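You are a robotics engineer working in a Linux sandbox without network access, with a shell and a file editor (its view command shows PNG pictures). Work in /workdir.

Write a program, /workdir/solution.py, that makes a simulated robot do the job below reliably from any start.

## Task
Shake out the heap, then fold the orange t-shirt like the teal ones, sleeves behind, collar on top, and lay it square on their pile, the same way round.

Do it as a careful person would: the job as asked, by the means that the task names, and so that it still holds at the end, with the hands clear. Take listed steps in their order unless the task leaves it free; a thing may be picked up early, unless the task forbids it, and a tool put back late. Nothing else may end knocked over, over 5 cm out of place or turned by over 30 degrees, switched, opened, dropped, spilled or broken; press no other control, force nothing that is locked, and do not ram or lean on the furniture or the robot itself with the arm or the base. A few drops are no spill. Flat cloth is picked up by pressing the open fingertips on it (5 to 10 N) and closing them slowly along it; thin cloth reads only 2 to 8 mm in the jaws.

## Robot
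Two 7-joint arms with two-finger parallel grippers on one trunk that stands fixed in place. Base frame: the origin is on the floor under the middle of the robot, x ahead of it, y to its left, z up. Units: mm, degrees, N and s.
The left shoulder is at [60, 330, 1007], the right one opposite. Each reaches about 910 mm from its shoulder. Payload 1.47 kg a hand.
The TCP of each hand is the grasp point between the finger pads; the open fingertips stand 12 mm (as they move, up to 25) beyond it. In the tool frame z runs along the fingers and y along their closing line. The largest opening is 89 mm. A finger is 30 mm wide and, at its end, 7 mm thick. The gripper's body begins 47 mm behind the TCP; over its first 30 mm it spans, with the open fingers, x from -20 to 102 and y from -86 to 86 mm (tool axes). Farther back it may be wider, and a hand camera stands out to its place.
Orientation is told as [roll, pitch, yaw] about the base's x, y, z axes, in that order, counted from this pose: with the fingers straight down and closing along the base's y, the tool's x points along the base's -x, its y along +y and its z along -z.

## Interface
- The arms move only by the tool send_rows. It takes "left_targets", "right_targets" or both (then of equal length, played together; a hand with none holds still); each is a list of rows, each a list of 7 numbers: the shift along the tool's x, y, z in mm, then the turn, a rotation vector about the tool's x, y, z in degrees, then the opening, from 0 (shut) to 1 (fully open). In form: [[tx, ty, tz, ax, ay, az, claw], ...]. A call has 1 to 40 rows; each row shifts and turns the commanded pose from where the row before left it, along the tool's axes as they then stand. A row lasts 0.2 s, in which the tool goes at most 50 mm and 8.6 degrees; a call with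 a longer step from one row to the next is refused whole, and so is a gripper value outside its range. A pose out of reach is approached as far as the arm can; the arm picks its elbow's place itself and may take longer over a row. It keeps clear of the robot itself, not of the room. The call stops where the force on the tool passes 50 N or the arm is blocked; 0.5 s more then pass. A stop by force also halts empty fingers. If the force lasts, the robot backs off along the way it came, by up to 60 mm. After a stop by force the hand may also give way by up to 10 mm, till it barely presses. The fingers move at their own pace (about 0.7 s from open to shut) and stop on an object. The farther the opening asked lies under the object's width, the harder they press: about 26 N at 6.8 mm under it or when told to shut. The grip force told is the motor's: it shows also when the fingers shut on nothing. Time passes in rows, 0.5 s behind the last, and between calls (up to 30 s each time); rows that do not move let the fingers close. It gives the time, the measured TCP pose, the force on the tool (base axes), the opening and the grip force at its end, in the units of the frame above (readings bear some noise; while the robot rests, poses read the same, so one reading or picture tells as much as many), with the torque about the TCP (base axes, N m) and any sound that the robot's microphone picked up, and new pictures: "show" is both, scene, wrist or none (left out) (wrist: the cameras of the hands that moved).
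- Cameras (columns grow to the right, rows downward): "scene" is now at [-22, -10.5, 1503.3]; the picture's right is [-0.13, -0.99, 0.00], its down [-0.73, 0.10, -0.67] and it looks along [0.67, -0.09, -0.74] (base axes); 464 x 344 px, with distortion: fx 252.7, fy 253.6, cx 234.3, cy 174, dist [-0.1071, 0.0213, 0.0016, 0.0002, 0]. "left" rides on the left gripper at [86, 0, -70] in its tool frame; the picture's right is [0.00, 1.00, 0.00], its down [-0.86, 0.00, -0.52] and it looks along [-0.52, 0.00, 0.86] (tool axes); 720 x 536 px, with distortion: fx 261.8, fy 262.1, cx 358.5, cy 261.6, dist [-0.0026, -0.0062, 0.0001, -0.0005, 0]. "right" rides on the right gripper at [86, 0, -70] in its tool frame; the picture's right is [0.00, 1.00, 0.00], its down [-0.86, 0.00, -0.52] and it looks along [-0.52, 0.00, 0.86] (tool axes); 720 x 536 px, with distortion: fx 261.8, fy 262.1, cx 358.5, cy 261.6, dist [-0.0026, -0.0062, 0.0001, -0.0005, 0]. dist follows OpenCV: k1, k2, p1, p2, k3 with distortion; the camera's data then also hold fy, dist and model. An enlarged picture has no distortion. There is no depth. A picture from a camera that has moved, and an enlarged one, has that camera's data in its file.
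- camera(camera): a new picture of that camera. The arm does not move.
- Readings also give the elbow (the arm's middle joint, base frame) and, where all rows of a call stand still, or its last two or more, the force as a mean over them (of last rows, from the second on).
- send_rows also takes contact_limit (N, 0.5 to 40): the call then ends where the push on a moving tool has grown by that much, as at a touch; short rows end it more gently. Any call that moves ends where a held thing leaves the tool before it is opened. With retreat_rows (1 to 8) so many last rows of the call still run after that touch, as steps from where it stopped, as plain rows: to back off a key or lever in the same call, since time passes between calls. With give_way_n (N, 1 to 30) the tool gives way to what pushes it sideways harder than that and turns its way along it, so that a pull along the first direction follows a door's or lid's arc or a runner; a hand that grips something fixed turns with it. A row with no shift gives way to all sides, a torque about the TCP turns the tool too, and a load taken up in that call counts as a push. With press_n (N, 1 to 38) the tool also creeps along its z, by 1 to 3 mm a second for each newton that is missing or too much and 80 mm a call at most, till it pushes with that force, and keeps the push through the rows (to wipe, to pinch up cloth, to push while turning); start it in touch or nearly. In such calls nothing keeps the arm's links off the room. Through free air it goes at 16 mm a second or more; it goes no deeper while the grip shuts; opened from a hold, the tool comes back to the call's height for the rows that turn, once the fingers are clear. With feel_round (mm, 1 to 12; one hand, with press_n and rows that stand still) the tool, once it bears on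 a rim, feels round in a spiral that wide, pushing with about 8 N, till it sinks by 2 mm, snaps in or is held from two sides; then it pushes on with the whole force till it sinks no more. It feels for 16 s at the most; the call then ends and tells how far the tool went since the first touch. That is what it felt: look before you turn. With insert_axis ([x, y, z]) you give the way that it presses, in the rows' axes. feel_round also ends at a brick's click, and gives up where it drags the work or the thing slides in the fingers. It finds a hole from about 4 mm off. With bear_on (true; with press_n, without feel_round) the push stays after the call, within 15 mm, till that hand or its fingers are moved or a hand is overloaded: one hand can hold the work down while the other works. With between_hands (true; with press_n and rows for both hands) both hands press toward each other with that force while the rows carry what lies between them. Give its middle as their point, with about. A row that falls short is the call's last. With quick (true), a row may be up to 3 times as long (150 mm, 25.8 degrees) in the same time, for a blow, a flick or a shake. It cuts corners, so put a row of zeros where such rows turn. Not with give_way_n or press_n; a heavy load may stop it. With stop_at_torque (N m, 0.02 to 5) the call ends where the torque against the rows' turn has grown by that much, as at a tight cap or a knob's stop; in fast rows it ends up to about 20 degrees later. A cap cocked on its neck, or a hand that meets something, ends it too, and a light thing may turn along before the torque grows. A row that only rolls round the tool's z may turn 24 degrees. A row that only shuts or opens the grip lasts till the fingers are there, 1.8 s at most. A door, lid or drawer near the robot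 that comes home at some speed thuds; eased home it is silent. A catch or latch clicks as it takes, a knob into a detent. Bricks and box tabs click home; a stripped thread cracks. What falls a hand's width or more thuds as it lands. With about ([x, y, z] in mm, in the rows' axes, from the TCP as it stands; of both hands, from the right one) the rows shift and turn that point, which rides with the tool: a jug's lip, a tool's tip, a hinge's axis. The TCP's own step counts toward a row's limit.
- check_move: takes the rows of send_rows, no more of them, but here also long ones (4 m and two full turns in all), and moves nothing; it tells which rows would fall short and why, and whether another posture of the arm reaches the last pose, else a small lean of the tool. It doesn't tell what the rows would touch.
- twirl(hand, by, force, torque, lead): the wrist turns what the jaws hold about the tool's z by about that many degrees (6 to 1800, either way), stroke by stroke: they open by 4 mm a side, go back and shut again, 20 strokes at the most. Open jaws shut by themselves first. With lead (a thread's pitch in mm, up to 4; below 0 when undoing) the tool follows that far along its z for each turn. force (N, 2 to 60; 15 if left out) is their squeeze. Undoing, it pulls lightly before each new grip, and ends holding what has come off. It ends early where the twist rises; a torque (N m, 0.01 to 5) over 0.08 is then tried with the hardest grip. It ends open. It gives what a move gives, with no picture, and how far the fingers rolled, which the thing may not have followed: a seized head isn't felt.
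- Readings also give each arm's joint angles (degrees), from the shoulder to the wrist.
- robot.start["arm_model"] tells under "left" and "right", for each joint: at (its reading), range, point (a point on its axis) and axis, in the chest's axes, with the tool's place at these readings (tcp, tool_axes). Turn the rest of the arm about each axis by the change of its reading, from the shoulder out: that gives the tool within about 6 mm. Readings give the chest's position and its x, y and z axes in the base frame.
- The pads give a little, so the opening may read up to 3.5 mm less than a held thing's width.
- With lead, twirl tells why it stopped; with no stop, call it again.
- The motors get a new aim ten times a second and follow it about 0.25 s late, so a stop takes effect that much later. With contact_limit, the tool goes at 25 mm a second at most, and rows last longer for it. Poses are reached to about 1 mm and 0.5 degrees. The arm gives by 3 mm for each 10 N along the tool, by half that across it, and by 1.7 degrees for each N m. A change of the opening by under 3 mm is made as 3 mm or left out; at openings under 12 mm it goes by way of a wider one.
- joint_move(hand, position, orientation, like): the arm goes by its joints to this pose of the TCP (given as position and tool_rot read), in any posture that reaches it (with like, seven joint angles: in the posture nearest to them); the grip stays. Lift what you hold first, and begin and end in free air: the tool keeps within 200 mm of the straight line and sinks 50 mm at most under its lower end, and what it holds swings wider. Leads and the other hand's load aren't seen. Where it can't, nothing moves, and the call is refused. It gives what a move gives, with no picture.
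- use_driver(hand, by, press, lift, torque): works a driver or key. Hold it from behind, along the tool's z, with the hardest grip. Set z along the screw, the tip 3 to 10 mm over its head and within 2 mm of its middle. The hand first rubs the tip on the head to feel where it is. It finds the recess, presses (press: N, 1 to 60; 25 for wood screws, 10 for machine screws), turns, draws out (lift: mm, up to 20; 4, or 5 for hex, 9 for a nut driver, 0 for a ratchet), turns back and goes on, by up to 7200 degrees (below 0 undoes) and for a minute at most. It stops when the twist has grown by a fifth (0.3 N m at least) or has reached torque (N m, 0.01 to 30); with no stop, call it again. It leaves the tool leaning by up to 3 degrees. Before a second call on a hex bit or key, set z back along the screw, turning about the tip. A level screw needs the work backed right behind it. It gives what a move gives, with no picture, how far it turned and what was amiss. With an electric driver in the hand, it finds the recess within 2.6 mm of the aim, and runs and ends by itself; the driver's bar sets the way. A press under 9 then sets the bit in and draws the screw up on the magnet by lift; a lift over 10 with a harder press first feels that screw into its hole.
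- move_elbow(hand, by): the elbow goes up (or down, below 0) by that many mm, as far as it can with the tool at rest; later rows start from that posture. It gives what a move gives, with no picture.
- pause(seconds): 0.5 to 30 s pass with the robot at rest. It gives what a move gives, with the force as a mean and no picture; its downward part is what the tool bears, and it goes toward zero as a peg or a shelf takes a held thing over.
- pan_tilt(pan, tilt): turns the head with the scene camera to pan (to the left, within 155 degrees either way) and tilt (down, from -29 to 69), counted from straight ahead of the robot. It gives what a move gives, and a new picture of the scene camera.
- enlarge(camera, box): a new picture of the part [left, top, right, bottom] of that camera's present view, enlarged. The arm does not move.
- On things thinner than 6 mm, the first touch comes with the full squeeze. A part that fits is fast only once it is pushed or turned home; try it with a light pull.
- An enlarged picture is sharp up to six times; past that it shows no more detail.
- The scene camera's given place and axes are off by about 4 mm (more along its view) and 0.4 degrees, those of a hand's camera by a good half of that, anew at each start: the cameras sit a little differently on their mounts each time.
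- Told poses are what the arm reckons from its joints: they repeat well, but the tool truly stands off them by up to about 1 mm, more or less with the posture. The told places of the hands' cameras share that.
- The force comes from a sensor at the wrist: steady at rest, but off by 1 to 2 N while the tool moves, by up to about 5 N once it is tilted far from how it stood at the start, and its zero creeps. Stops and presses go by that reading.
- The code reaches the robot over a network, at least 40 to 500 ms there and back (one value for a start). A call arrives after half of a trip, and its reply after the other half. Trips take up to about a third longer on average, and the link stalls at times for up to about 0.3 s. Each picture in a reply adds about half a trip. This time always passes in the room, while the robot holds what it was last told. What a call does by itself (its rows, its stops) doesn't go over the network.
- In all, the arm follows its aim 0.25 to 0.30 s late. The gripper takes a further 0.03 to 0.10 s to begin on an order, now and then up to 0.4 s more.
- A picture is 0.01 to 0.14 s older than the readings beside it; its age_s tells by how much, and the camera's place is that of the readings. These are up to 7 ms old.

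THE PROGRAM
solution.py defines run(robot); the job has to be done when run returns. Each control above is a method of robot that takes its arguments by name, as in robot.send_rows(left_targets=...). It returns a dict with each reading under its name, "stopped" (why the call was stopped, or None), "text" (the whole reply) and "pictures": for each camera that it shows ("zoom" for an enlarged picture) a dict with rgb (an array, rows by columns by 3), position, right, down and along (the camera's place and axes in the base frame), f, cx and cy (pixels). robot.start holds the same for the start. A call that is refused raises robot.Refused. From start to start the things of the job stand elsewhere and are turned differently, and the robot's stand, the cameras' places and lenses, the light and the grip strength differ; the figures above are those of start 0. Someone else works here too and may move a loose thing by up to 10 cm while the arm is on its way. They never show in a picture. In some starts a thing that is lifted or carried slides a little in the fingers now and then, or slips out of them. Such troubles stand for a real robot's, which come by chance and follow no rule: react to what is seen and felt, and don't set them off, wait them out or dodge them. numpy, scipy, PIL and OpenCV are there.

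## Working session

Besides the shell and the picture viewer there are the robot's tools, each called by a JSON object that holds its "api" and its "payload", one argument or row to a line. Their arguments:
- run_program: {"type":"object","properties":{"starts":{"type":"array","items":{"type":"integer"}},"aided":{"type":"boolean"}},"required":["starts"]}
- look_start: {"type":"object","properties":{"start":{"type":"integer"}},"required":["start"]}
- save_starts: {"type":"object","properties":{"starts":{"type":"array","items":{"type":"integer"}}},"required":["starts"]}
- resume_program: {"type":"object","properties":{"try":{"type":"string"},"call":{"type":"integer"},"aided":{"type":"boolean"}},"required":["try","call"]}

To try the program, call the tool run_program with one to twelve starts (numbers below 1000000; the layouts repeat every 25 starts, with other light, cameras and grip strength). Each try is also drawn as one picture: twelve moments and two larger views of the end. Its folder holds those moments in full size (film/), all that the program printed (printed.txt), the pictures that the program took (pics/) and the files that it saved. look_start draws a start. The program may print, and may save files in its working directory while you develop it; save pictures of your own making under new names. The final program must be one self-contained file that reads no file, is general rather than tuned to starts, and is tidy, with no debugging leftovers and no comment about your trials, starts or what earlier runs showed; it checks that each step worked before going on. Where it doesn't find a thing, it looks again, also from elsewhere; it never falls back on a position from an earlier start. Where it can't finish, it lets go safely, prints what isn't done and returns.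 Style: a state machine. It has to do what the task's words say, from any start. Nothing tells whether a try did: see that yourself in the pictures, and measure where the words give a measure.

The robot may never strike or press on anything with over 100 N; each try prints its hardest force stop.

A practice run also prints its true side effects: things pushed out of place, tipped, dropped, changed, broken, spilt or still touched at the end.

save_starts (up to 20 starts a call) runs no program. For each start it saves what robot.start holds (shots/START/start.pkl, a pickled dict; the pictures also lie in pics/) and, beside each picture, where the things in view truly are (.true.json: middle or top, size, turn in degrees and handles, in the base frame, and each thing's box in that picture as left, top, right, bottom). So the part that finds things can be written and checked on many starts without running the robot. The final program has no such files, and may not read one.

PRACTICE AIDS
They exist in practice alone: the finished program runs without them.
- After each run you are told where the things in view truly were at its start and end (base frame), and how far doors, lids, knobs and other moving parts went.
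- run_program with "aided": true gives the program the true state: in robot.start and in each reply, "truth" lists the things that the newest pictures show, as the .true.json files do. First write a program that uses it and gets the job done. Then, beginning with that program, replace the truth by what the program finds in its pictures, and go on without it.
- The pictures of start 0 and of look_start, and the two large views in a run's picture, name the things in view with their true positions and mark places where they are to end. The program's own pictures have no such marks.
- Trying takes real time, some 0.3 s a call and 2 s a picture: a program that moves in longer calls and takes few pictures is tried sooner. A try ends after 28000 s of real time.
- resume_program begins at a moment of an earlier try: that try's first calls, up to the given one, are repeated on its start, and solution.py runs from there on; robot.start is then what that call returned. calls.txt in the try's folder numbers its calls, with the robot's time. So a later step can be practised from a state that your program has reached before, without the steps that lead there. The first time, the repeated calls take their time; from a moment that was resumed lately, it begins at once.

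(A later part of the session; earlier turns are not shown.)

{"api": "run_program", "payload": {
  "starts": [0],
  "aided": true
}}

```text
start 0: the program ran to its end; ended at 23 s after 8 calls; force stops 0; side effects: tee is still touched; picture: runs/004_start0/film.png
truly, at the start (base frame, mm): orange t-shirt middle [641.0, -41.0, 772.0], its own corners (two of the hem, then the upper outer ends) [[562.0, -45.0, 741.0], [634.0, -36.0, 741.0], [690.0, -139.0, 741.0], [586.0, 36.0, 741.0]], the middle of its top edge [725.0, -63.0, 745.0], 21% lying open; folded teal t-shirt middle [623.0, 356.0, 771.0], turned -92.0 degrees; folded teal t-shirt middle [633.0, 345.0, 750.0], turned -95.0 degrees
truly, at the end (base frame, mm): orange t-shirt middle [613.0, -39.0, 1036.0], its own corners (two of the hem, then the upper outer ends) [[539.0, -69.0, 972.0], [592.0, -51.0, 1011.0], [686.0, -96.0, 975.0], [562.0, -14.0, 873.0]], the middle of its top edge [705.0, -37.0, 1009.0], 13% lying open; folded teal t-shirt middle [623.0, 356.0, 771.0], turned -92.0 degrees; folded teal t-shirt middle [633.0, 345.0, 750.0], turned -95.0 degrees
ft [450.5, 399.8, 1101.0] [0.1, 0.2, -0.3] F [0.0, -0.1, 0.2] op 88.8 q [-115.1, 33.7, 125.8, 109.2, -26.9, 92.1, -165.4]
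     right [641.3, -40.8, 802.0] [0.1, 0.0, -0.3] F [0.5, 0.0, 0.1] op 70.9 q [37.6, 46.6, -15.8, 78.2, 13.8, 57.0, -160.7]
     {'name': 'orange t-shirt', 'centre': [640.0, -38.0, 766.0], 'corners': [[539.0, 9.0, 742.0], [689.0, -158.0, 749.0], [740.0, -85.0, 742.0], [570.0, 59.0, 744.0]], 'top_z': 824.0, 'own_corners': [[562.0, -45.0, 741.0], [634.0, -38.0, 741.0], [691.0, -139.0, 741.0], [586.0, 36.0, 741.0]], 'lies_open': 0.2, 'neck': [725.0, -63.0, 745.0]}
[shut] t=19.0 wall=92 stop=None
     left [450.5, 399.8, 1101.0] [0.1, 0.2, -0.3] F [-0.2, -0.1, 0.1] op 88.8 q [-115.1, 33.7, 125.8, 109.2, -26.9, 92.1, -165.4]
     right [641.8, -40.9, 801.3] [0.2, 0.0, -0.3] F [-0.1, 0.0, 0.4] op 11.6 q [37.5, 46.6, -15.7, 78.2, 13.8, 56.9, -160.8]
     {'name': 'orange t-shirt', 'centre': [640.0, -36.0, 765.0], 'corners': [[538.0, -39.0, 741.0], [693.0, -147.0, 748.0], [741.0, -57.0, 743.0], [570.0, 59.0, 743.0]], 'top_z': 827.0, 'own_corners': [[560.0, -45.0, 741.0], [633.0, -41.0, 741.0], [686.0, -136.0, 741.0], [586.0, 36.0, 741.0]], 'lies_open': 0.19, 'neck': [726.0, -63.0, 745.0]}
[up] t=21.5 wall=117 stop=None
     left [450.5, 399.9, 1100.9] [0.1, 0.2, -0.3] F [0.1, -0.2, 0.1] op 88.8 q [-115.1, 33.8, 125.8, 109.2, -26.9, 92.1, -165.4]
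     right [615.7, -41.5, 1106.0] [0.0, -0.2, -0.1] F [0.0, -0.1, -0.5] op 11.6 q [30.0, 47.7, -10.5, 23.1, 8.1, 109.3, -154.3]
     {'name': 'orange t-shirt', 'centre': [613.0, -39.0, 1037.0], 'corners': [[530.0, -89.0, 1002.0], [697.0, -103.0, 980.0], [714.0, -26.0, 1026.0], [504.0, -31.0, 939.0]], 'top_z': 1132.0, 'own_corners': [[536.0, -67.0, 973.0], [592.0, -51.0, 1012.0], [686.0, -94.0, 974.0], [561.0, -15.0, 874.0]], 'lies_open': 0.13, 'neck': [706.0, -36.0, 1011.0]}
[pt] t=21.5 wall=131 stop=None
     left [450.5, 399.9, 1100.9] [0.1, 0.2, -0.3] F [0.1, -0.2, 0.1] op 88.8 q [-115.1, 33.8, 125.8, 109.2, -26.9, 92.1, -165.4]
     right [615.7, -41.5, 1106.0] [0.0, -0.2, -0.1] F [0.0, -0.1, -0.5] op 11.6 q [30.0, 47.7, -10.5, 23.1, 8.1, 109.3, -154.3]
     {'name': 'orange t-shirt', 'centre': [613.0, -39.0, 1037.0], 'corners': [[530.0, -89.0, 1002.0], [697.0, -103.0, 980.0], [714.0, -26.0, 1026.0], [504.0, -31.0, 939.0]], 'top_z': 1132.0, 'own_corners': [[536.0, -67.0, 973.0], [592.0, -51.0, 1012.0], [686.0, -94.0, 974.0], [561.0, -15.0, 874.0]], 'lies_open': 0.13, 'neck': [706.0, -36.0, 1011.0]}
```

```bash
cd /workdir/runs/004_start0; ls -R . | head -80; cat calls.txt; cut -c1-220 printed.txt | grep -v name
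```

```text
.:
01_aside.pkl
02_z.pkl
03_pile.pkl
04_over.pkl
05_up.pkl
06_pt.pkl
calls.txt
film
film.png
pics
printed.txt
solution.py

./film:
00_0s.png
01_1s.png
02_1s.png
03_7s.png
04_9s.png
05_9s.png
06_19s.png
07_19s.png
08_21s.png
09_23s.png
10_23s.png
11_23s.png

./pics:
000_left.json
000_left.png
000_right.json
000_right.png
000_scene.json
000_scene.png
001_left.json
001_left.png
001_right.json
001_right.png
001_scene.json
001_scene.png
002_zoom.json
002_zoom.png
003_left.json
003_left.png
004_left.json
004_left.png
004_right.json
004_right.png
004_scene.json
004_scene.png
005_right.json
005_right.png
005_scene.json
005_scene.png
008_right.json
008_right.png
008_scene.json
008_scene.png
009_scene.json
009_scene.png
1 1.2 s send_rows
2 1.8 s enlarge
3 4.6 s send_rows
4 7.0 s send_rows
5 9.5 s send_rows
6 19.0 s send_rows
7 21.5 s send_rows
8 23.0 s pan_tilt
STOP stopped in row 3 (right hand): the arm was blocked (forearm on something outside); the commanded pose is now the measured one
[aside] t=1.2 wall=3 stop=stopped in row 3 (right hand): the arm was blocked (forearm on something outside); the commanded pose is now the measured one
     left [442.6, 222.2, 1072.7] [0.0, 0.0, 0.3] F [0.5, 1.6, -0.4] op 88.8 q [56.6, -19.8, -34.0, 115.7, -11.0, 81.1, -153.8]
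     right [423.0, -205.0, 1042.5] [0.0, 0.0, -0.1] F [0.0, 0.1, -0.1] op 88.8 q [41.6, -19.8, -19.3, 123.2, -6.6, 75.6, -154.9]
clock: 1.2
left_position: [442.6, 222.2, 1072.7]
left_tool_rot: [0.0, 0.0, 0.3]
left_ft_force: [0.5, 1.6, -0.4]
left_moment: [-0.16, 0.07, 0.0]
left_opening: 88.8
left_grip_force: 0.1
left_joint angles: [56.6, -19.8, -34.0, 115.7, -11.0, 81.1, -153.8]
left_elbow: [52.0, 394.9, 1296.9]
right_position: [423.0, -205.0, 1042.5]
right_tool_rot: [0.0, 0.0, -0.1]
right_ft_force: [0.0, 0.1, -0.1]
right_moment: [0.0, -0.03, -0.02]
right_opening: 88.8
right_grip_force: 0.1
right_joint angles: [41.6, -19.8, -19.3, 123.2, -6.6, 75.6, -154.9]
right_elbow: [31.9, -378.1, 1299.1]
left joints allow a turn about the tool's z of: [70.0, -340.0]
right joints allow a turn about the tool's z of: [360.0, -20.0]
the right forearm leant on something, up to 29 N
chest position: [0.2, 0.4, 1007.0]
chest axes: [[1.0, 0.0001, -0.0002], [-0.0001, 1.0, -0.0005], [0.0002, 0.0005, 1.0]]
head pan, tilt: [-7.4, 47.8]
stops so far: 1
stopped in row 3 (right hand): the arm was blocked (forearm on something outside); the commanded pose is now the measured one
[zoom] t=1.2 wall=5 stop=stopped in row 3 (right hand): the arm was blocked (forearm on something outside); the commanded pose is now the measured one
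     left [442.6, 222.2, 1072.7] [0.0, 0.0, 0.3] F [0.5, 1.6, -0.4] op 88.8 q [56.6, -19.8, -34.0, 115.7, -11.0, 81.1, -153.8]
     right [423.0, -205.0, 1042.5] [0.0, 0.0, -0.1] F [0.0, 0.1, -0.1] op 88.8 q [41.6, -19.8, -19.3, 123.2, -6.6, 75.6, -154.9]
[pile] t=4.6 wall=10 stop=None
     left [638.8, 351.3, 959.6] [-0.1, 19.9, -0.2] F [-0.1, 0.2, -0.2] op 88.8 q [-13.0, 46.2, 22.8, 51.6, -14.6, 104.6, -175.2]
     right [422.4, -205.2, 1042.5] [0.0, 0.0, 0.0] F [0.0, 0.1, -0.3] op 88.8 q [41.6, -19.9, -19.2, 123.3, -6.6, 75.6, -154.9]
[over] t=7.0 wall=14 stop=None
     left [450.2, 400.1, 1100.4] [0.2, 0.1, -0.3] F [-0.1, 0.1, -0.3] op 88.8 q [-115.3, 33.8, 126.0, 109.5, -27.0, 91.9, -165.4]
     right [641.5, -40.9, 929.6] [0.0, 0.1, -0.2] F [0.1, -0.4, -0.2] op 70.9 q [37.4, 39.6, -17.3, 68.5, 11.4, 73.6, -159.1]
[down] t=9.5 wall=26 stop=None
     left [450.5, 399.8, 1101.0] [0.1, 0.2, -0.3] F [0.0, -0.1, 0.2] op 88.8 q [-115.1, 33.7, 125.8, 109.2, -26.9, 92.1, -165.4]
     right [641.3, -40.8, 802.0] [0.1, 0.0, -0.3] F [0.5, 0.0, 0.1] op 70.9 q [37.6, 46.6, -15.8, 78.2, 13.8, 57.0, -160.7]
[shut] t=19.0 wall=92 stop=None
     left [450.5, 399.8, 1101.0] [0.1, 0.2, -0.3] F [-0.2, -0.1, 0.1] op 88.8 q [-115.1, 33.7, 125.8, 109.2, -26.9, 92.1, -165.4]
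     right [641.8, -40.9, 801.3] [0.2, 0.0, -0.3] F [-0.1, 0.0, 0.4] op 11.6 q [37.5, 46.6, -15.7, 78.2, 13.8, 56.9, -160.8]
[up] t=21.5 wall=117 stop=None
     left [450.5, 399.9, 1100.9] [0.1, 0.2, -0.3] F [0.1, -0.2, 0.1] op 88.8 q [-115.1, 33.8, 125.8, 109.2, -26.9, 92.1, -165.4]
     right [615.7, -41.5, 1106.0] [0.0, -0.2, -0.1] F [0.0, -0.1, -0.5] op 11.6 q [30.0, 47.7, -10.5, 23.1, 8.1, 109.3, -154.3]
[pt] t=21.5 wall=131 stop=None
     left [450.5, 399.9, 1100.9] [0.1, 0.2, -0.3] F [0.1, -0.2, 0.1] op 88.8 q [-115.1, 33.8, 125.8, 109.2, -26.9, 92.1, -165.4]
     right [615.7, -41.5, 1106.0] [0.0, -0.2, -0.1] F [0.0, -0.1, -0.5] op 11.6 q [30.0, 47.7, -10.5, 23.1, 8.1, 109.3, -154.3]
```

View /workdir/runs/004_start0/film.png

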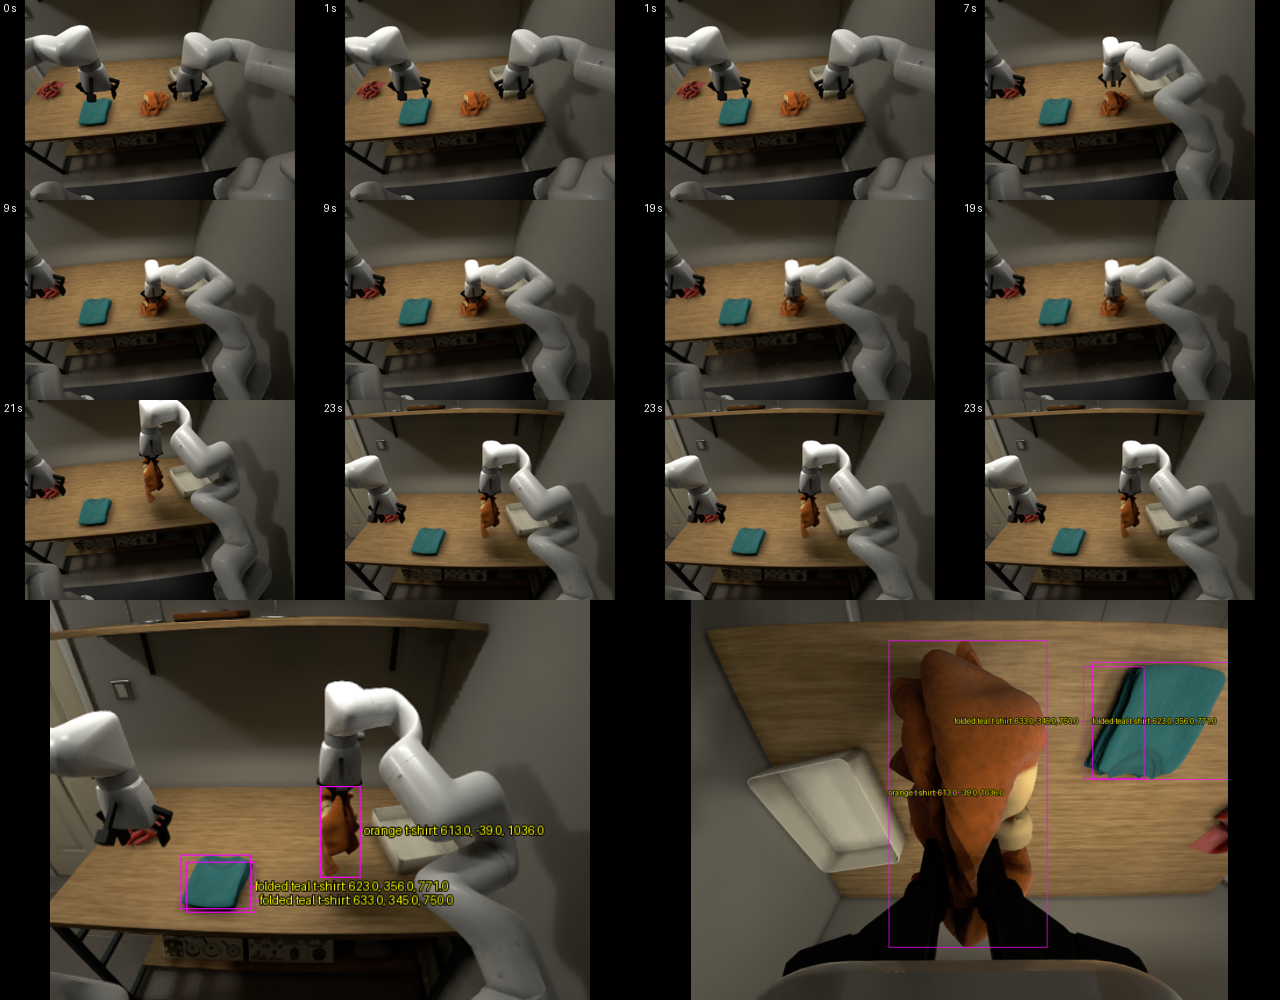

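View /workdir/runs/004_start0/pics/003_left.png

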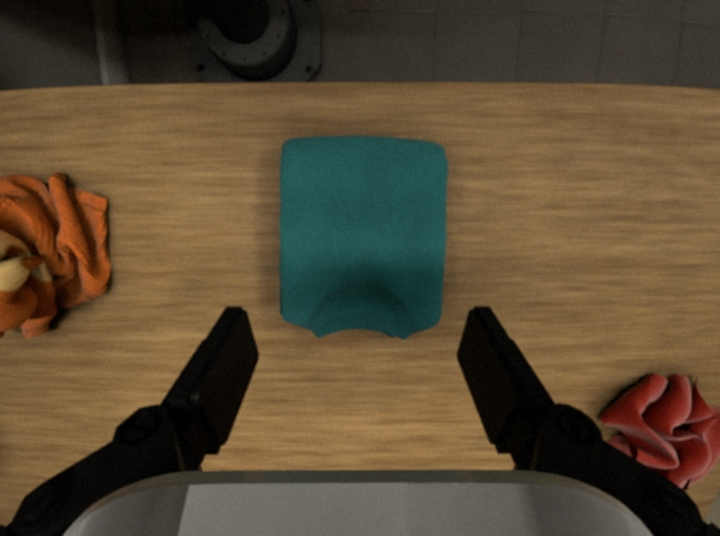

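View /workdir/runs/004_start0/pics/002_zoom.png

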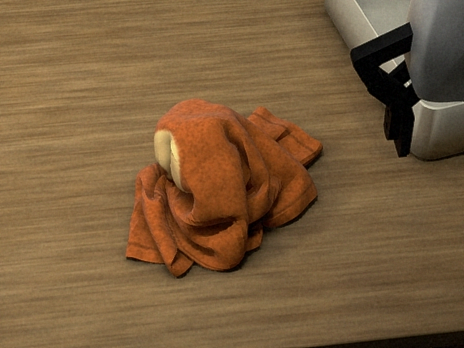

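View /workdir/runs/004_start0/pics/004_right.png

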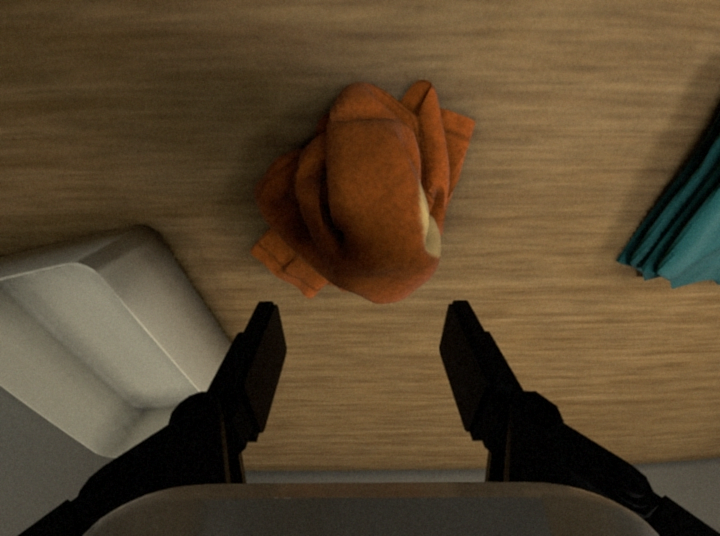

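```bash
cd /workdir; cat runs/004_start0/pics/002_zoom.json; which gcc g++ cc clang rustc go tcc; python3 -m pip list 2>/dev/null; python3 --version
```

```text
{"position": [-22.0, -10.2, 1503.3], "right": [-0.1293, -0.9916, 0.0002], "down": [-0.7341, 0.0956, -0.6723], "along": [0.6667, -0.087, -0.7403], "f": 969.8, "cx": 268.4, "cy": 170.3, "age_s": 0.041}Python 3.13.15which: no gcc in (/usr/local/sbin:/usr/local/bin:/usr/sbin:/usr/bin:/sbin:/bin)
which: no g++ in (/usr/local/sbin:/usr/local/bin:/usr/sbin:/usr/bin:/sbin:/bin)
which: no cc in (/usr/local/sbin:/usr/local/bin:/usr/sbin:/usr/bin:/sbin:/bin)
which: no clang in (/usr/local/sbin:/usr/local/bin:/usr/sbin:/usr/bin:/sbin:/bin)
which: no rustc in (/usr/local/sbin:/usr/local/bin:/usr/sbin:/usr/bin:/sbin:/bin)
which: no go in (/usr/local/sbin:/usr/local/bin:/usr/sbin:/usr/bin:/sbin:/bin)
which: no tcc in (/usr/local/sbin:/usr/local/bin:/usr/sbin:/usr/bin:/sbin:/bin)
```

```bash
cd /workdir; python3 -c "
import sys,os
import site;print(site.getsitepackages());
for p in site.getsitepackages():
    if os.path.isdir(p): print(os.listdir(p))
"
cat > dev/cam.py <<'EOF'
import numpy as np, cv2
def project(pic, P):
    P = np.asarray(P, float) - pic['position']
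    z = P @ pic['along']; z = np.where(z > 1, z, np.nan)
    x = P @ pic['right'] / z; y = P @ pic['down'] / z
    k1, k2, p1, p2, k3 = pic.get('dist', [0] * 5)
    r = x * x + y * y; r = np.where(r < 4.5, r, np.nan)
    g = 1 + r * (k1 + r * (k2 + r * k3))
    u = x * g + 2 * p1 * x * y + p2 * (r + 2 * x * x); v = y * g + p1 * (r + 2 * y * y) + 2 * p2 * x * y
    return np.stack([pic['f'] * u + pic['cx'], pic.get('fy', pic['f']) * v + pic['cy']], -1)
def rays(pic, uv):
    K = np.array([[pic['f'], 0, pic['cx']], [0, pic.get('fy', pic['f']), pic['cy']], [0, 0, 1]])
    xy = cv2.undistortPoints(np.asarray(uv, float).reshape(-1, 1, 2), K, np.array(pic.get('dist', [0] * 5), float)).reshape(-1, 2)
    return xy[:, :1] * pic['right'] + xy[:, 1:] * pic['down'] + pic['along']
def onplane(pic, uv, z):
    d = rays(pic, uv); return pic['position'] + d * ((z - pic['position'][2]) / d[:, 2:])
def ortho(pic, z, x0=350, x1=1200, y0=-600, y1=700, s=1.5):
    X, Y = np.meshgrid(np.arange(x1, x0, -s), np.arange(y1, y0, -s), indexing='ij')
    uv = np.nan_to_num(project(pic, np.stack([X, Y, 0 * X + z], -1)), nan=-9).astype(np.float32)
    return cv2.remap(pic['rgb'], uv[..., 0], uv[..., 1], cv2.INTER_LINEAR)
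def grid(im, x0=350, x1=1200, y0=-600, y1=700, s=1.5):
    im = im.copy()
    for x in range(-(-x0 // 100) * 100, x1, 100):
        r = int((x1 - x) / s); cv2.line(im, (0, r), (im.shape[1], r), (90, 90, 255), 1); cv2.putText(im, str(x), (0, r - 2), 0, 0.4, (255, 255, 255))
    for y in range(-(-y0 // 100) * 100, y1, 100):
        c = int((y1 - y) / s); cv2.line(im, (c, 0), (c, im.shape[0]), (90, 90, 255), 1); cv2.putText(im, str(y), (c, 10), 0, 0.4, (255, 255, 255))
    return im
def save(name, rgb): cv2.imwrite(name, rgb[..., ::-1])
EOF
python3 -c "
import sys;sys.path.insert(0,'dev')
from cam import *
import pickle
ims=[]
for s in [0,2,13,19]:
    d=pickle.load(open(f'shots/{s}/start.pkl','rb'))
    ims.append(grid(ortho(d['pictures']['right'],740)))
save('/tmp/m.png',np.vstack([np.hstack(ims[:2]),np.hstack(ims[2:])]))
"
```

```text
['numpy.libs', 'mujoco', 'glfw', 'absl', 'numpy', 'mujoco.libs', 'pyopengl-3.1.10.dist-info', 'scipy', 'scipy-1.16.1.dist-info', 'pillow-12.3.0.dist-info', 'fsspec-2024.12.0.dist-info', 'fsspec', 'numpy-2.3.5.dist-info', 'importlib_resources', 'absl_py-2.2.2.dist-info', 'etils', 'glfw-2.10.0.dist-info', 'OpenGL', 'zipp', 'mujoco-3.10.0.dist-info', '__pycache__', 'PIL', 'pillow.libs', 'etils-1.12.0.dist-info', 'typing_extensions-4.15.0.dist-info', 'typing_extensions.py', 'importlib_resources-6.4.4.dist-info', 'zipp-3.21.0.dist-info', 'scipy.libs']
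```

View /tmp/m.png

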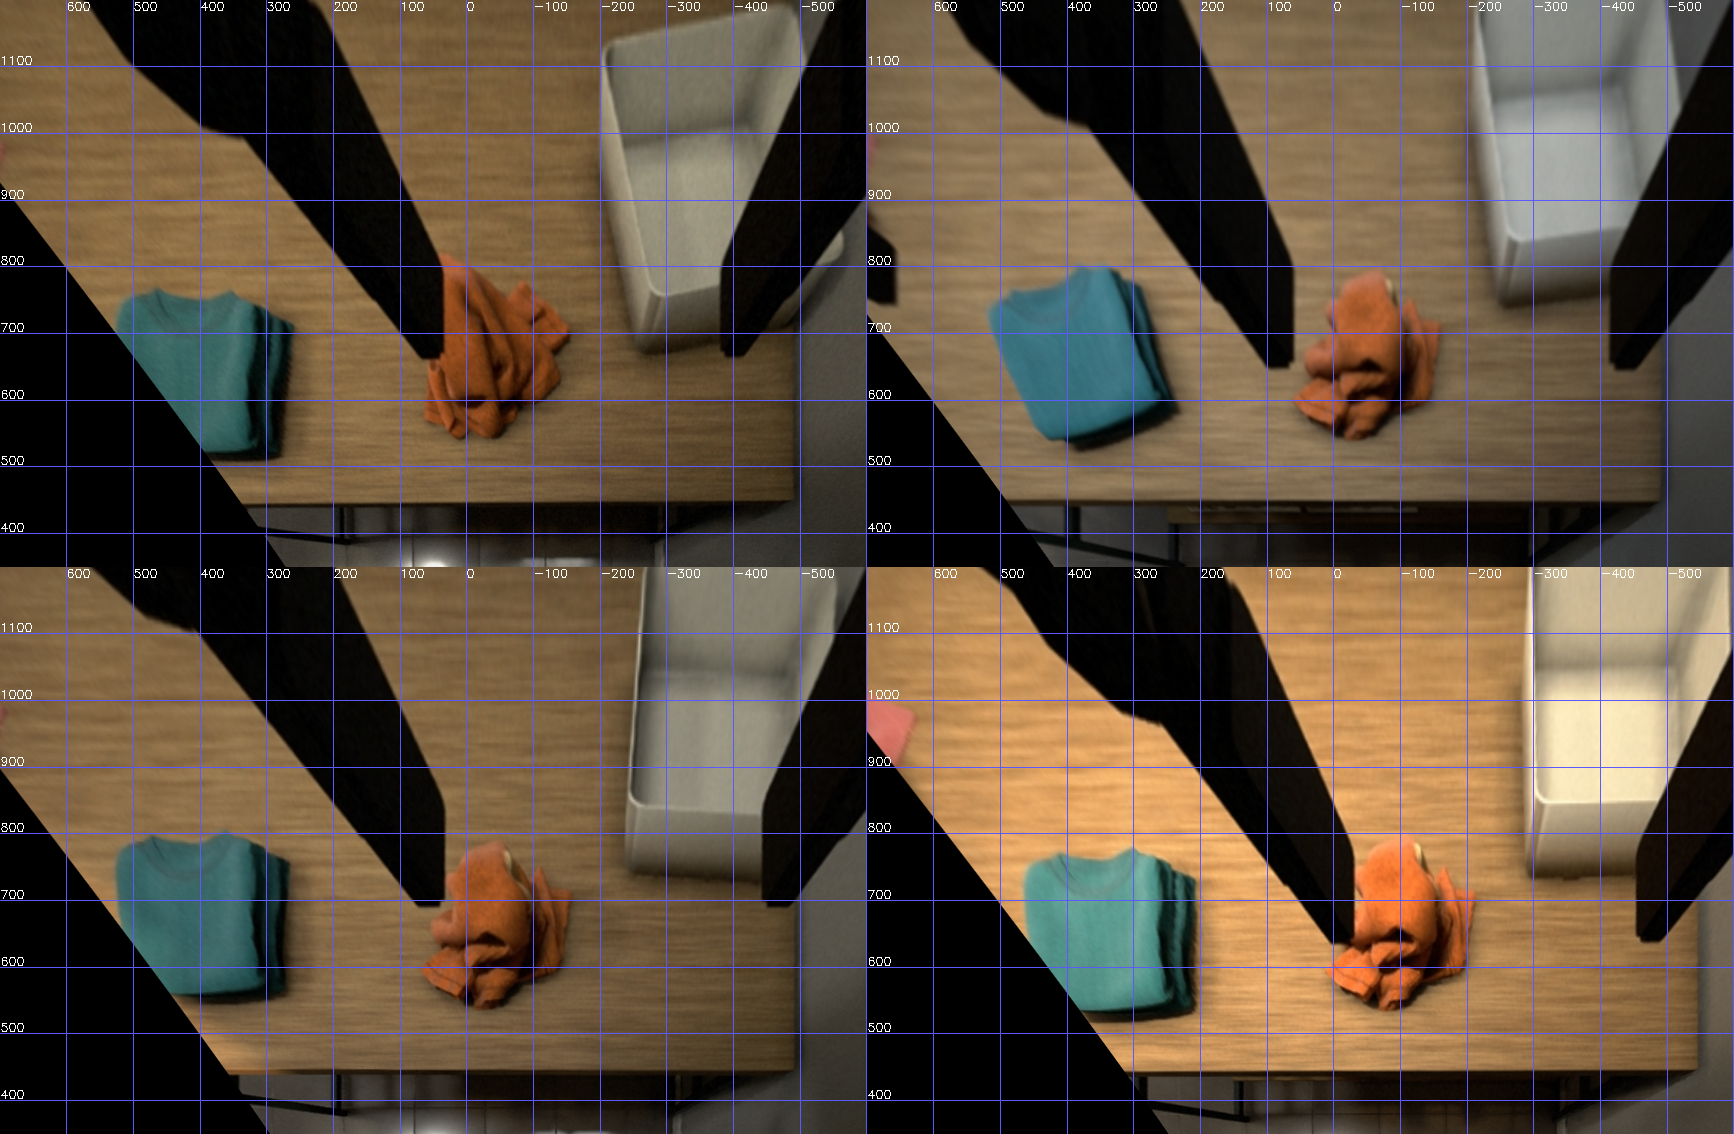

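```bash
cd /workdir; cat > dev/lib1.py <<'EOF'
import time, pickle
import numpy as np, cv2
from scipy.spatial.transform import Rotation as Rot
R0 = np.diag([-1.0, 1.0, -1.0])
HANDS = ('left', 'right')
SH = {'left': np.array([60., 330, 1007]), 'right': np.array([60., -330, 1007])}
def axes(head, lean, roll=0):
    return Rot.from_euler('ZYZ', [head, -lean, -roll], degrees=True).as_matrix() @ np.diag([1., -1, -1])
class Bot:
    """pose = x y z heading lean roll claw"""
    def __init__(s, robot, poses=None):
        s.r = robot; s.last = robot.start; s.t0 = time.time(); s.n = 0
        s.cmd = {h: np.array([*s.pos(h), -180 if h == 'left' else 180, 0, 0, 1.0]) for h in HANDS}
        for h, p in (poses or {}).items(): s.cmd[h][3:] = p
        s.truth = None; s.note(robot.start)
    def note(s, l):
        for t in l.get('truth', []) or []:
            if 'orange' in t['name']: s.truth = t
    def pos(s, h): return np.array(s.last[h + '_position'], float)
    def rot(s, h): return Rot.from_euler('xyz', s.last[h + '_tool_rot'], degrees=True).as_matrix() @ R0
    def log(s, tag, hands=HANDS, truth=True):
        l = s.last
        print('[%s] t=%.1f wall=%.0f' % (tag, l['clock'], time.time() - s.t0))
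        for h in hands:
            print('    ', h[0], l[h + '_position'], s.cmd[h][3:].round(2).tolist(), 'F', l[h + '_ft_force'], 'op', l[h + '_opening'], 'q', np.round(l[h + '_joint angles']).astype(int).tolist(), 'el', np.round(l[h + '_elbow']).astype(int).tolist())
        if s.truth and truth: print('     T', np.int_(s.truth['own_corners']).tolist(), s.truth['neck'], s.truth['lies_open'], s.truth['top_z'])
    def go(s, *legs, step=48, turn=8.3, **kw):
        hs = [h for h in HANDS if any(h in l for l in legs)]
        cur = {h: np.r_[s.pos(h), s.cmd[h][3:]] for h in hs}
        way = {h: [] for h in hs}
        for leg in legs:
            goal = {h: cur[h].copy() for h in hs}; n = leg.get('n', 1)
            for h in hs:
                for k, v in enumerate(leg.get(h, ())):
                    if v is not None: goal[h][k] = v
                d = goal[h] - cur[h]
                ang = np.hypot(abs(d[3]) + abs(d[5]), d[4])
                n = max(n, int(np.ceil(np.linalg.norm(d[:3]) / leg.get('step', step))), int(np.ceil(ang / leg.get('turn', turn))))
            for h in hs: way[h] += [cur[h] + (goal[h] - cur[h]) * (i + 1) / n for i in range(n)]
            cur = goal
        rows = {}
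        for h in hs:
            p, R = s.pos(h), s.rot(h); rows[h] = []
            if np.degrees(Rot.from_matrix(R.T @ axes(*s.cmd[h][3:6])).magnitude()) < 0.25 or True: R = axes(*s.cmd[h][3:6]) if np.degrees(Rot.from_matrix(R.T @ axes(*s.cmd[h][3:6])).magnitude()) < 2 else R
            for w in way[h]:
                Q = axes(*w[3:6])
                rows[h].append([*map(float, R.T @ (w[:3] - p)), *map(float, Rot.from_matrix(R.T @ Q).as_rotvec(degrees=True)), float(np.clip(w[6], 0, 1))])
                p, R = w[:3], Q
        n = len(rows[hs[0]])
        for i in range(0, n, 40):
            s.last = s.r.send_rows(**{h + '_targets': r[i:i + 40] for h, r in rows.items()}, **kw)
            s.note(s.last)
            extra = [t for t in s.last['text'].split('\n') if not any(t.startswith(k) for k in ('clock', 'left_', 'right_', 'chest', 'head', 'left joints', 'right joints', 'stops so'))]
            if extra: print('  !!', extra)
            if s.last['stopped']: break
        for h in hs: s.cmd[h] = cur[h]
        return s.last
    def keep(s, tag, reply=None):
        s.n += 1; reply = reply or s.last
        pickle.dump(dict(reply), open('%02d_%s.pkl' % (s.n, tag), 'wb'))
        return reply
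N = None
EOF
cat > dev/e2.py <<'EOF'
def pinch(b, h, x, y, head, op=0.5):
    b.go({h: [x, y, 860, head, 0, 0, op]}, {h: [x, y, 775]})
    b.go({h: [x, y, 745]}, contact_limit=5); b.log('touch', [h])
    rows = [[0, 0, 0.01, 0, 0, 0, op * (1 - (i + 1) / 8)] for i in range(8)] + [[0, 0, 0.01, 0, 0, 0, 0]] * 2
    b.last = b.r.send_rows(**{h + '_targets': rows}, press_n=7, show='wrist'); b.note(b.last); b.cmd[h][6] = 0; print(b.last['text'].split('head pan')[1]); b.log('pinched', [h])
def run(robot):
    b = Bot(robot)
    b.go(dict(left=[520, 200, 1000, -90], right=[520, -200, 1000, 90]), dict(left=[520, 150, 900, 0], right=[520, -250, 900, 0])); b.log('turned')
    for lean, op in [(0, 1), (0, .7), (0, .5), (0, .3), (0, 0), (30, .5), (30, 0)]:
        b.go(dict(right=[520, -250, 780, 0, lean, 0, op]), dict(right=[520, -250, 772], n=3))
        b.go(dict(right=[520, -250, 740]), contact_limit=3); b.log('cal %s %s' % (lean, op), ['right'], False)
        b.go(dict(right=[520, -250, 780]))
    oc = np.array(b.truth['own_corners'])[2:]; c = np.array(b.truth['centre'])
    oc = oc[np.argsort(oc[:, 1])]
    oc = oc + 15 * (c - oc) / np.linalg.norm(c - oc, axis=1)[:, None]
    b.go(dict(right=[520, -250, 860, 0, 0]))
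    pinch(b, 'right', *oc[0, :2], 0)
    b.go(dict(right=[N, N, 800]), dict(right=[640, -200, 800])); b.log('r')
    pinch(b, 'left', *oc[1, :2], 0)
    b.go(dict(left=[N, N, 800]), dict(left=[620, 150, 1000, 0, 30], right=[620, -200, 1000, 0, 30]), dict(left=[620, 220, 1250, 0, 70], right=[620, -220, 1250, 0, 70]), show='both'); b.log('up'); b.keep('up')
    b.keep('pt', robot.pan_tilt(pan=0, tilt=35))
EOF
cat dev/lib1.py dev/e2.py > solution.py; python3 -c "
import sys;sys.path.insert(0,'dev')
from lib1 import *
print(axes(180,0).round(2), axes(0,30).round(2), axes(0,0,90).round(2))"
```

```text
[[-1.  0.  0.]
 [ 0.  1.  0.]
 [ 0.  0. -1.]] [[ 0.87  0.    0.5 ]
 [ 0.   -1.    0.  ]
 [ 0.5   0.   -0.87]] [[ 0. -1.  0.]
 [-1. -0.  0.]
 [ 0.  0. -1.]]
```

{"api": "run_program", "payload": {
  "starts": [0,1,5,6],
  "aided": true
}}

```text
start 0: the program ran to its end; ended at 68 s after 32 calls; force stops 0; side effects: tee is still touched; picture: runs/005_start0/film.png
truly, at the start (base frame, mm): orange t-shirt middle [641.0, -41.0, 772.0], its own corners (two of the hem, then the upper outer ends) [[562.0, -45.0, 741.0], [634.0, -36.0, 741.0], [690.0, -139.0, 741.0], [586.0, 36.0, 741.0]], the middle of its top edge [725.0, -63.0, 745.0], 21% lying open; folded teal t-shirt middle [623.0, 356.0, 771.0], turned -92.0 degrees; folded teal t-shirt middle [633.0, 345.0, 750.0], turned -95.0 degrees
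truly, at the end (base frame, mm): orange t-shirt middle [647.0, 20.0, 1080.0], its own corners (two of the hem, then the upper outer ends) [[640.0, 142.0, 876.0], [636.0, -144.0, 901.0], [674.0, -190.0, 1143.0], [633.0, 187.0, 1143.0]], the middle of its top edge [658.0, 35.0, 1074.0], 15% lying open; folded teal t-shirt middle [623.0, 356.0, 771.0], turned -92.0 degrees; folded teal t-shirt middle [633.0, 345.0, 750.0], turned -95.0 degrees
 0.0, 0.0] F [-1.0, -0.2, 1.3] op 0.0 q [33, 20, -19, 151, 8, -19, 9] el [190, -264, 1266]
  !! ["stopped in row 1 (right hand): the force on the tool changed by as much as was asked; the commanded pose now lies on the row's line, as far along as the tool got"]
[touch] t=40.9 wall=66
     r [684.6, -126.6, 768.9] [0.0, 0.0, 0.0, 0.5] F [0.1, -0.6, 2.3] op 44.5 q [34, 53, -24, 75, 23, 56, 6] el [289, -200, 1146]
     T [[562, -45, 742], [635, -38, 741], [690, -138, 741], [586, 36, 741]] [727.0, -65.0, 745.0] 0.2 843.0
, tilt: [-7.4, 47.8]
[pinched] t=49.1 wall=146
     r [685.0, -123.8, 769.3] [0.0, 0.0, 0.0, 0.0] F [-1.1, 1.3, 7.0] op 6.4 q [34, 53, -24, 75, 23, 56, 6] el [290, -200, 1145]
     T [[562, -46, 742], [638, -47, 741], [692, -124, 746], [586, 36, 741]] [730.0, -68.0, 744.0] 0.2 841.0
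[r] t=50.6 wall=160
     l [519.9, 150.0, 900.2] [0.0, 0.0, 0.0, 1.0] F [0.0, -0.1, 0.1] op 88.8 q [54, 10, -34, 118, 7, 54, 16] el [141, 270, 1287]
     r [638.3, -201.6, 795.1] [0.0, 0.0, 0.0, 0.0] F [0.1, 0.7, -0.2] op 5.6 q [34, 38, -26, 97, 21, 50, 0] el [254, -226, 1207]
     T [[560, -48, 742], [636, -89, 741], [645, -202, 773], [586, 36, 741]] [729.0, -82.0, 742.0] 0.26 829.0
  !! ["stopped in row 1 (left hand): the force on the tool changed by as much as was asked; the commanded pose now lies on the row's line, as far along as the tool got"]
[touch] t=54.3 wall=188
     l [595.3, 24.7, 767.6] [0.0, 0.0, 0.0, 0.5] F [0.4, -0.3, 2.0] op 44.5 q [48, 45, -23, 90, 21, 50, 17] el [237, 164, 1180]
     T [[560, -48, 741], [636, -90, 741], [646, -203, 773], [587, 34, 741]] [730.0, -83.0, 742.0] 0.26 828.0
, tilt: [-7.4, 47.8]
[pinched] t=63.5 wall=287
     l [595.3, 22.6, 768.2] [0.0, 0.0, 0.0, 0.0] F [-0.5, -1.7, 7.5] op 7.2 q [48, 45, -23, 90, 21, 49, 18] el [236, 164, 1181]
     T [[560, -47, 741], [636, -90, 741], [646, -203, 773], [592, 25, 746]] [730.0, -83.0, 742.0] 0.25 828.0
  !! ['the right forearm leant on something, up to 22 N', 'stopped in row 12 (right hand): the arm was blocked (forearm on something outside); the commanded pose is now the measured one']
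[up] t=66.6 wall=321
     l [615.8, 187.1, 1160.7] [0.0, 70.0, 0.0, 0.0] F [-0.2, -3.6, 0.5] op 7.5 q [57, -16, -38, 122, -58, 25, 57] el [64, 382, 1300]
     r [617.3, -201.6, 1163.4] [0.0, 70.0, 0.0, 0.0] F [-1.1, 4.1, -0.1] op 5.6 q [48, -16, -32, 122, -53, 22, 53] el [57, -376, 1301]
     T [[625, 133, 882], [634, -129, 903], [674, -189, 1146], [633, 189, 1145]] [655.0, 36.0, 1078.0] 0.17 1185.0

start 1: the program ran to its end; ended at 65 s after 32 calls; force stops 0; side effects: tee is still touched; picture: runs/005_start1/film.png
truly, at the start (base frame, mm): orange t-shirt middle [635.0, -59.0, 772.0], its own corners (two of the hem, then the upper outer ends) [[714.0, -54.0, 741.0], [642.0, -63.0, 741.0], [586.0, 39.0, 741.0], [690.0, -136.0, 741.0]], the middle of its top edge [551.0, -37.0, 745.0], 20% lying open
truly, at the end (base frame, mm): orange t-shirt middle [653.0, -55.0, 1160.0], its own corners (two of the hem, then the upper outer ends) [[661.0, -213.0, 995.0], [664.0, 76.0, 964.0], [639.0, 218.0, 1226.0], [672.0, -249.0, 1190.0]], the middle of its top edge [652.0, -29.0, 1153.0], 17% lying open
e tool changed by as much as was asked; the commanded pose now lies on the row's line, as far along as the tool got"]
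[cal 30 0] t=34.1 wall=34
     r [520.4, -249.7, 768.4] [0.0, 30.0, 0.0, 0.0] F [-0.3, 0.1, 0.3] op 0.0 q [38, 20, -27, 151, -5, -18, 20] el [189, -258, 1265]
  !! ["stopped in row 1 (right hand): the force on the tool changed by as much as was asked; the commanded pose now lies on the row's line, as far along as the tool got"]
[touch] t=40.3 wall=59
     r [682.3, -123.8, 773.3] [0.0, 0.0, 0.0, 0.5] F [0.3, -0.3, 2.8] op 44.5 q [25, 50, -10, 76, 10, 54, 12] el [296, -228, 1157]
     T [[714, -53, 741], [638, -56, 741], [585, 39, 741], [690, -136, 741]] [551.0, -37.0, 745.0] 0.2 826.0
, tilt: [-6.6, 47.7]
[pinched] t=48.6 wall=141
     r [682.5, -122.5, 772.0] [0.0, 0.0, 0.0, 0.0] F [-0.7, 1.4, 6.9] op 4.8 q [26, 50, -11, 77, 10, 54, 13] el [296, -227, 1156]
     T [[714, -53, 742], [639, -56, 741], [585, 39, 741], [689, -147, 741]] [551.0, -37.0, 745.0] 0.21 823.0
[r] t=50.9 wall=161
     l [520.8, 149.8, 899.7] [0.0, 0.0, 0.0, 1.0] F [-0.2, 0.0, 0.0] op 88.7 q [51, 10, -31, 117, 7, 54, 17] el [142, 271, 1287]
     r [640.0, -201.0, 795.0] [0.0, 0.0, 0.0, 0.0] F [-0.5, 0.0, 0.0] op 4.8 q [22, 36, -12, 96, 9, 48, 7] el [262, -258, 1213]
     T [[716, -52, 742], [641, -62, 742], [579, 15, 741], [641, -232, 741]] [542.0, -73.0, 745.0] 0.27 819.0
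  !! ["stopped in row 1 (left hand): the force on the tool changed by as much as was asked; the commanded pose now lies on the row's line, as far along as the tool got"]
[touch] t=54.6 wall=192
     l [593.1, 26.2, 766.4] [0.0, 0.0, 0.0, 0.5] F [-0.2, 0.6, 1.5] op 44.1 q [47, 44, -21, 91, 20, 49, 18] el [238, 169, 1183]
     T [[716, -52, 742], [641, -62, 742], [581, 13, 741], [641, -232, 741]] [542.0, -73.0, 745.0] 0.27 819.0
, tilt: [-6.6, 47.7]
[pinched] t=59.0 wall=235
     l [593.6, 23.9, 766.9] [0.0, 0.0, 0.0, 0.0] F [-0.7, -1.1, 7.1] op 2.1 q [46, 44, -21, 90, 20, 49, 18] el [239, 169, 1182]
     T [[716, -52, 742], [641, -62, 741], [582, 25, 740], [641, -232, 741]] [542.0, -73.0, 745.0] 0.28 817.0
[up] t=62.8 wall=269
     l [617.8, 217.9, 1246.5] [0.0, 70.0, 0.0, 0.0] F [-0.1, -5.5, -0.5] op 2.1 q [46, -20, -31, 119, -73, 19, 68] el [40, 390, 1298]
     r [619.9, -214.1, 1251.1] [0.0, 70.0, 0.0, 0.0] F [-0.7, 6.0, -0.1] op 4.0 q [18, -17, -8, 120, -57, 12, 58] el [30, -347, 1303]
     T [[661, -213, 994], [666, 76, 963], [639, 218, 1226], [672, -249, 1190]] [653.0, -29.0, 1152.0] 0.17 1272.0

start 5: the program ran to its end; ended at 69 s after 32 calls; force stops 1, the hardest at 50 N; side effects: tee is still touched; picture: runs/005_start5/film.png
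truly, at the start (base frame, mm): orange t-shirt middle [641.0, -41.0, 772.0], its own corners (two of the hem, then the upper outer ends) [[562.0, -45.0, 741.0], [634.0, -36.0, 741.0], [690.0, -139.0, 741.0], [586.0, 36.0, 741.0]], the middle of its top edge [725.0, -63.0, 745.0], 21% lying open; folded teal t-shirt middle [635.0, 356.0, 771.0], turned -88.0 degrees; folded teal t-shirt middle [646.0, 349.0, 750.0], turned -91.0 degrees
truly, at the end (base frame, mm): orange t-shirt middle [645.0, 23.0, 1182.0], its own corners (two of the hem, then the upper outer ends) [[628.0, 146.0, 983.0], [619.0, -116.0, 1002.0], [642.0, -207.0, 1251.0], [635.0, 209.0, 1233.0]], the middle of its top edge [674.0, 28.0, 1185.0], 17% lying open
stop); the commanded pose is now the measured one']
[cal 30 0] t=33.4 wall=39
     r [520.3, -250.4, 768.8] [0.0, 30.0, 0.0, 0.0] F [0.2, -1.1, -0.4] op 0.0 q [47, 23, -40, 150, -25, -19, 39] el [187, -244, 1262]
  !! ["stopped in row 1 (right hand): the force on the tool changed by as much as was asked; the commanded pose now lies on the row's line, as far along as the tool got"]
[touch] t=39.9 wall=62
     r [684.0, -126.5, 769.0] [0.0, 0.0, 0.0, 0.5] F [-0.1, -0.3, 1.9] op 44.5 q [14, 50, 6, 76, -6, 54, 21] el [310, -263, 1155]
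     T [[562, -45, 742], [635, -38, 741], [691, -138, 741], [586, 36, 741]] [727.0, -63.0, 744.0] 0.2 843.0
, tilt: [-4.4, 46.6]
stops so far: 1, the hardest at 50 N
[pinched] t=49.0 wall=148
     r [683.6, -123.4, 769.1] [0.0, 0.0, 0.0, 0.0] F [0.1, 1.8, 6.7] op 7.3 q [14, 50, 6, 77, -6, 53, 21] el [309, -263, 1156]
     T [[562, -46, 742], [638, -47, 741], [693, -125, 746], [586, 36, 741]] [729.0, -66.0, 744.0] 0.2 842.0
[r] t=50.9 wall=164
     l [519.7, 150.2, 899.9] [0.0, 0.0, 0.0, 1.0] F [0.1, 0.2, -0.1] op 88.9 q [34, 9, -13, 118, 2, 54, 20] el [147, 286, 1288]
     r [638.7, -202.6, 794.2] [0.0, 0.0, 0.0, 0.0] F [-0.1, 0.2, -0.2] op 4.4 q [7, 35, 6, 97, -4, 48, 15] el [270, -298, 1215]
     T [[561, -48, 742], [638, -90, 741], [647, -203, 771], [586, 36, 741]] [731.0, -78.0, 742.0] 0.26 829.0
  !! ["stopped in row 1 (left hand): the force on the tool changed by as much as was asked; the commanded pose now lies on the row's line, as far along as the tool got"]
[touch] t=54.6 wall=193
     l [594.6, 24.6, 767.8] [0.0, 0.0, 0.0, 0.5] F [-0.1, 0.1, 1.5] op 44.5 q [35, 42, -7, 91, 7, 48, 26] el [256, 199, 1189]
     T [[561, -48, 741], [638, -90, 741], [647, -203, 771], [587, 34, 741]] [731.0, -79.0, 742.0] 0.26 829.0
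, tilt: [-4.4, 46.6]
stops so far: 1, the hardest at 50 N
[pinched] t=63.9 wall=293
     l [595.1, 22.3, 768.3] [0.0, 0.0, 0.0, 0.0] F [-0.4, -0.9, 7.0] op 8.1 q [36, 42, -7, 90, 6, 47, 26] el [256, 198, 1188]
     T [[561, -48, 741], [638, -90, 741], [647, -203, 772], [588, 23, 747]] [731.0, -79.0, 742.0] 0.25 829.0
[up] t=67.1 wall=326
     l [616.9, 207.9, 1244.7] [0.0, 70.0, 0.0, 0.0] F [0.3, -14.7, -0.8] op 6.8 q [27, -17, -15, 120, -64, 14, 62] el [33, 360, 1302]
     r [617.0, -207.8, 1250.5] [0.0, 70.0, 0.0, 0.0] F [1.2, 12.2, -0.6] op 4.7 q [-2, -18, 10, 123, -43, 6, 48] el [22, -319, 1302]
     T [[628, 145, 982], [620, -115, 1002], [642, -207, 1250], [635, 208, 1232]] [673.0, 28.0, 1184.0] 0.17 1273.0

start 6: the program ran to its end; ended at 67 s after 32 calls; force stops 0; side effects: tee is still touched; picture: runs/005_start6/film.png
truly, at the start (base frame, mm): orange t-shirt middle [635.0, -59.0, 772.0], its own corners (two of the hem, then the upper outer ends) [[714.0, -54.0, 741.0], [642.0, -63.0, 741.0], [586.0, 39.0, 741.0], [690.0, -136.0, 741.0]], the middle of its top edge [551.0, -37.0, 745.0], 20% lying open; folded teal t-shirt middle [639.0, 356.0, 771.0], turned -92.0 degrees; folded teal t-shirt middle [649.0, 345.0, 750.0], turned -95.0 degrees
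truly, at the end (base frame, mm): orange t-shirt middle [653.0, -45.0, 1164.0], its own corners (two of the hem, then the upper outer ends) [[658.0, -195.0, 995.0], [670.0, 87.0, 974.0], [638.0, 217.0, 1224.0], [663.0, -247.0, 1183.0]], the middle of its top edge [652.0, -19.0, 1155.0], 17% lying open
force on the tool changed by as much as was asked; the commanded pose now lies on the row's line, as far along as the tool got"]
[cal 30 0] t=36.9 wall=33
     r [519.8, -249.7, 768.4] [0.0, 30.0, 0.0, 0.0] F [-0.4, -0.7, 1.9] op 0.0 q [45, 22, -36, 151, -18, -19, 33] el [187, -248, 1263]
  !! ["stopped in row 1 (right hand): the force on the tool changed by as much as was asked; the commanded pose now lies on the row's line, as far along as the tool got"]
[touch] t=43.7 wall=58
     r [683.0, -124.4, 775.9] [0.0, 0.0, 0.0, 0.5] F [-0.4, -0.2, 3.0] op 44.4 q [17, 49, 1, 77, -1, 54, 19] el [304, -253, 1159]
     T [[714, -54, 741], [639, -58, 741], [585, 39, 741], [690, -136, 741]] [550.0, -37.0, 745.0] 0.2 825.0
, tilt: [-2.6, 47.1]
[pinched] t=51.6 wall=138
     r [683.6, -123.6, 773.3] [0.0, 0.0, 0.0, 0.0] F [-0.7, 0.0, 7.0] op 4.8 q [17, 50, 1, 76, -1, 54, 19] el [305, -252, 1157]
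     T [[714, -54, 742], [640, -59, 741], [585, 39, 741], [689, -148, 741]] [551.0, -39.0, 746.0] 0.21 820.0
[r] t=53.4 wall=155
     l [519.6, 149.5, 899.4] [0.0, 0.0, 0.0, 1.0] F [-0.1, -0.1, 0.2] op 88.8 q [33, 9, -12, 118, 2, 53, 20] el [147, 286, 1288]
     r [638.1, -201.3, 795.5] [0.0, 0.0, 0.0, 0.0] F [0.2, 0.3, -0.1] op 4.8 q [12, 35, 1, 98, 0, 47, 13] el [266, -286, 1217]
     T [[716, -53, 742], [639, -61, 742], [578, 22, 741], [643, -225, 741]] [544.0, -64.0, 746.0] 0.27 817.0
  !! ["stopped in row 1 (left hand): the force on the tool changed by as much as was asked; the commanded pose now lies on the row's line, as far along as the tool got"]
[touch] t=57.1 wall=186
     l [592.7, 25.7, 766.5] [0.0, 0.0, 0.0, 0.5] F [0.5, -0.2, 1.6] op 44.4 q [35, 42, -7, 91, 6, 47, 26] el [255, 200, 1190]
     T [[716, -53, 742], [639, -61, 741], [580, 21, 741], [642, -225, 741]] [544.0, -64.0, 746.0] 0.27 816.0
, tilt: [-2.6, 47.1]
[pinched] t=61.6 wall=229
     l [593.5, 23.8, 767.0] [0.0, 0.0, 0.0, 0.0] F [-0.2, -1.4, 7.0] op 2.4 q [35, 42, -6, 91, 6, 47, 26] el [255, 200, 1190]
     T [[716, -53, 742], [639, -61, 741], [580, 25, 741], [642, -225, 741]] [544.0, -63.0, 745.0] 0.27 815.0
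[up] t=65.1 wall=265
     l [617.9, 216.8, 1246.5] [0.0, 70.0, 0.0, 0.0] F [-0.7, -5.6, -0.1] op 2.4 q [27, -17, -16, 120, -63, 13, 62] el [31, 360, 1302]
     r [617.6, -215.2, 1250.7] [0.0, 70.0, 0.0, 0.0] F [0.3, 5.6, 0.3] op 5.6 q [2, -17, 6, 122, -49, 8, 53] el [23, -326, 1302]
     T [[660, -192, 995], [668, 88, 975], [638, 217, 1224], [664, -249, 1184]] [653.0, -19.0, 1156.0] 0.17 1267.0
```

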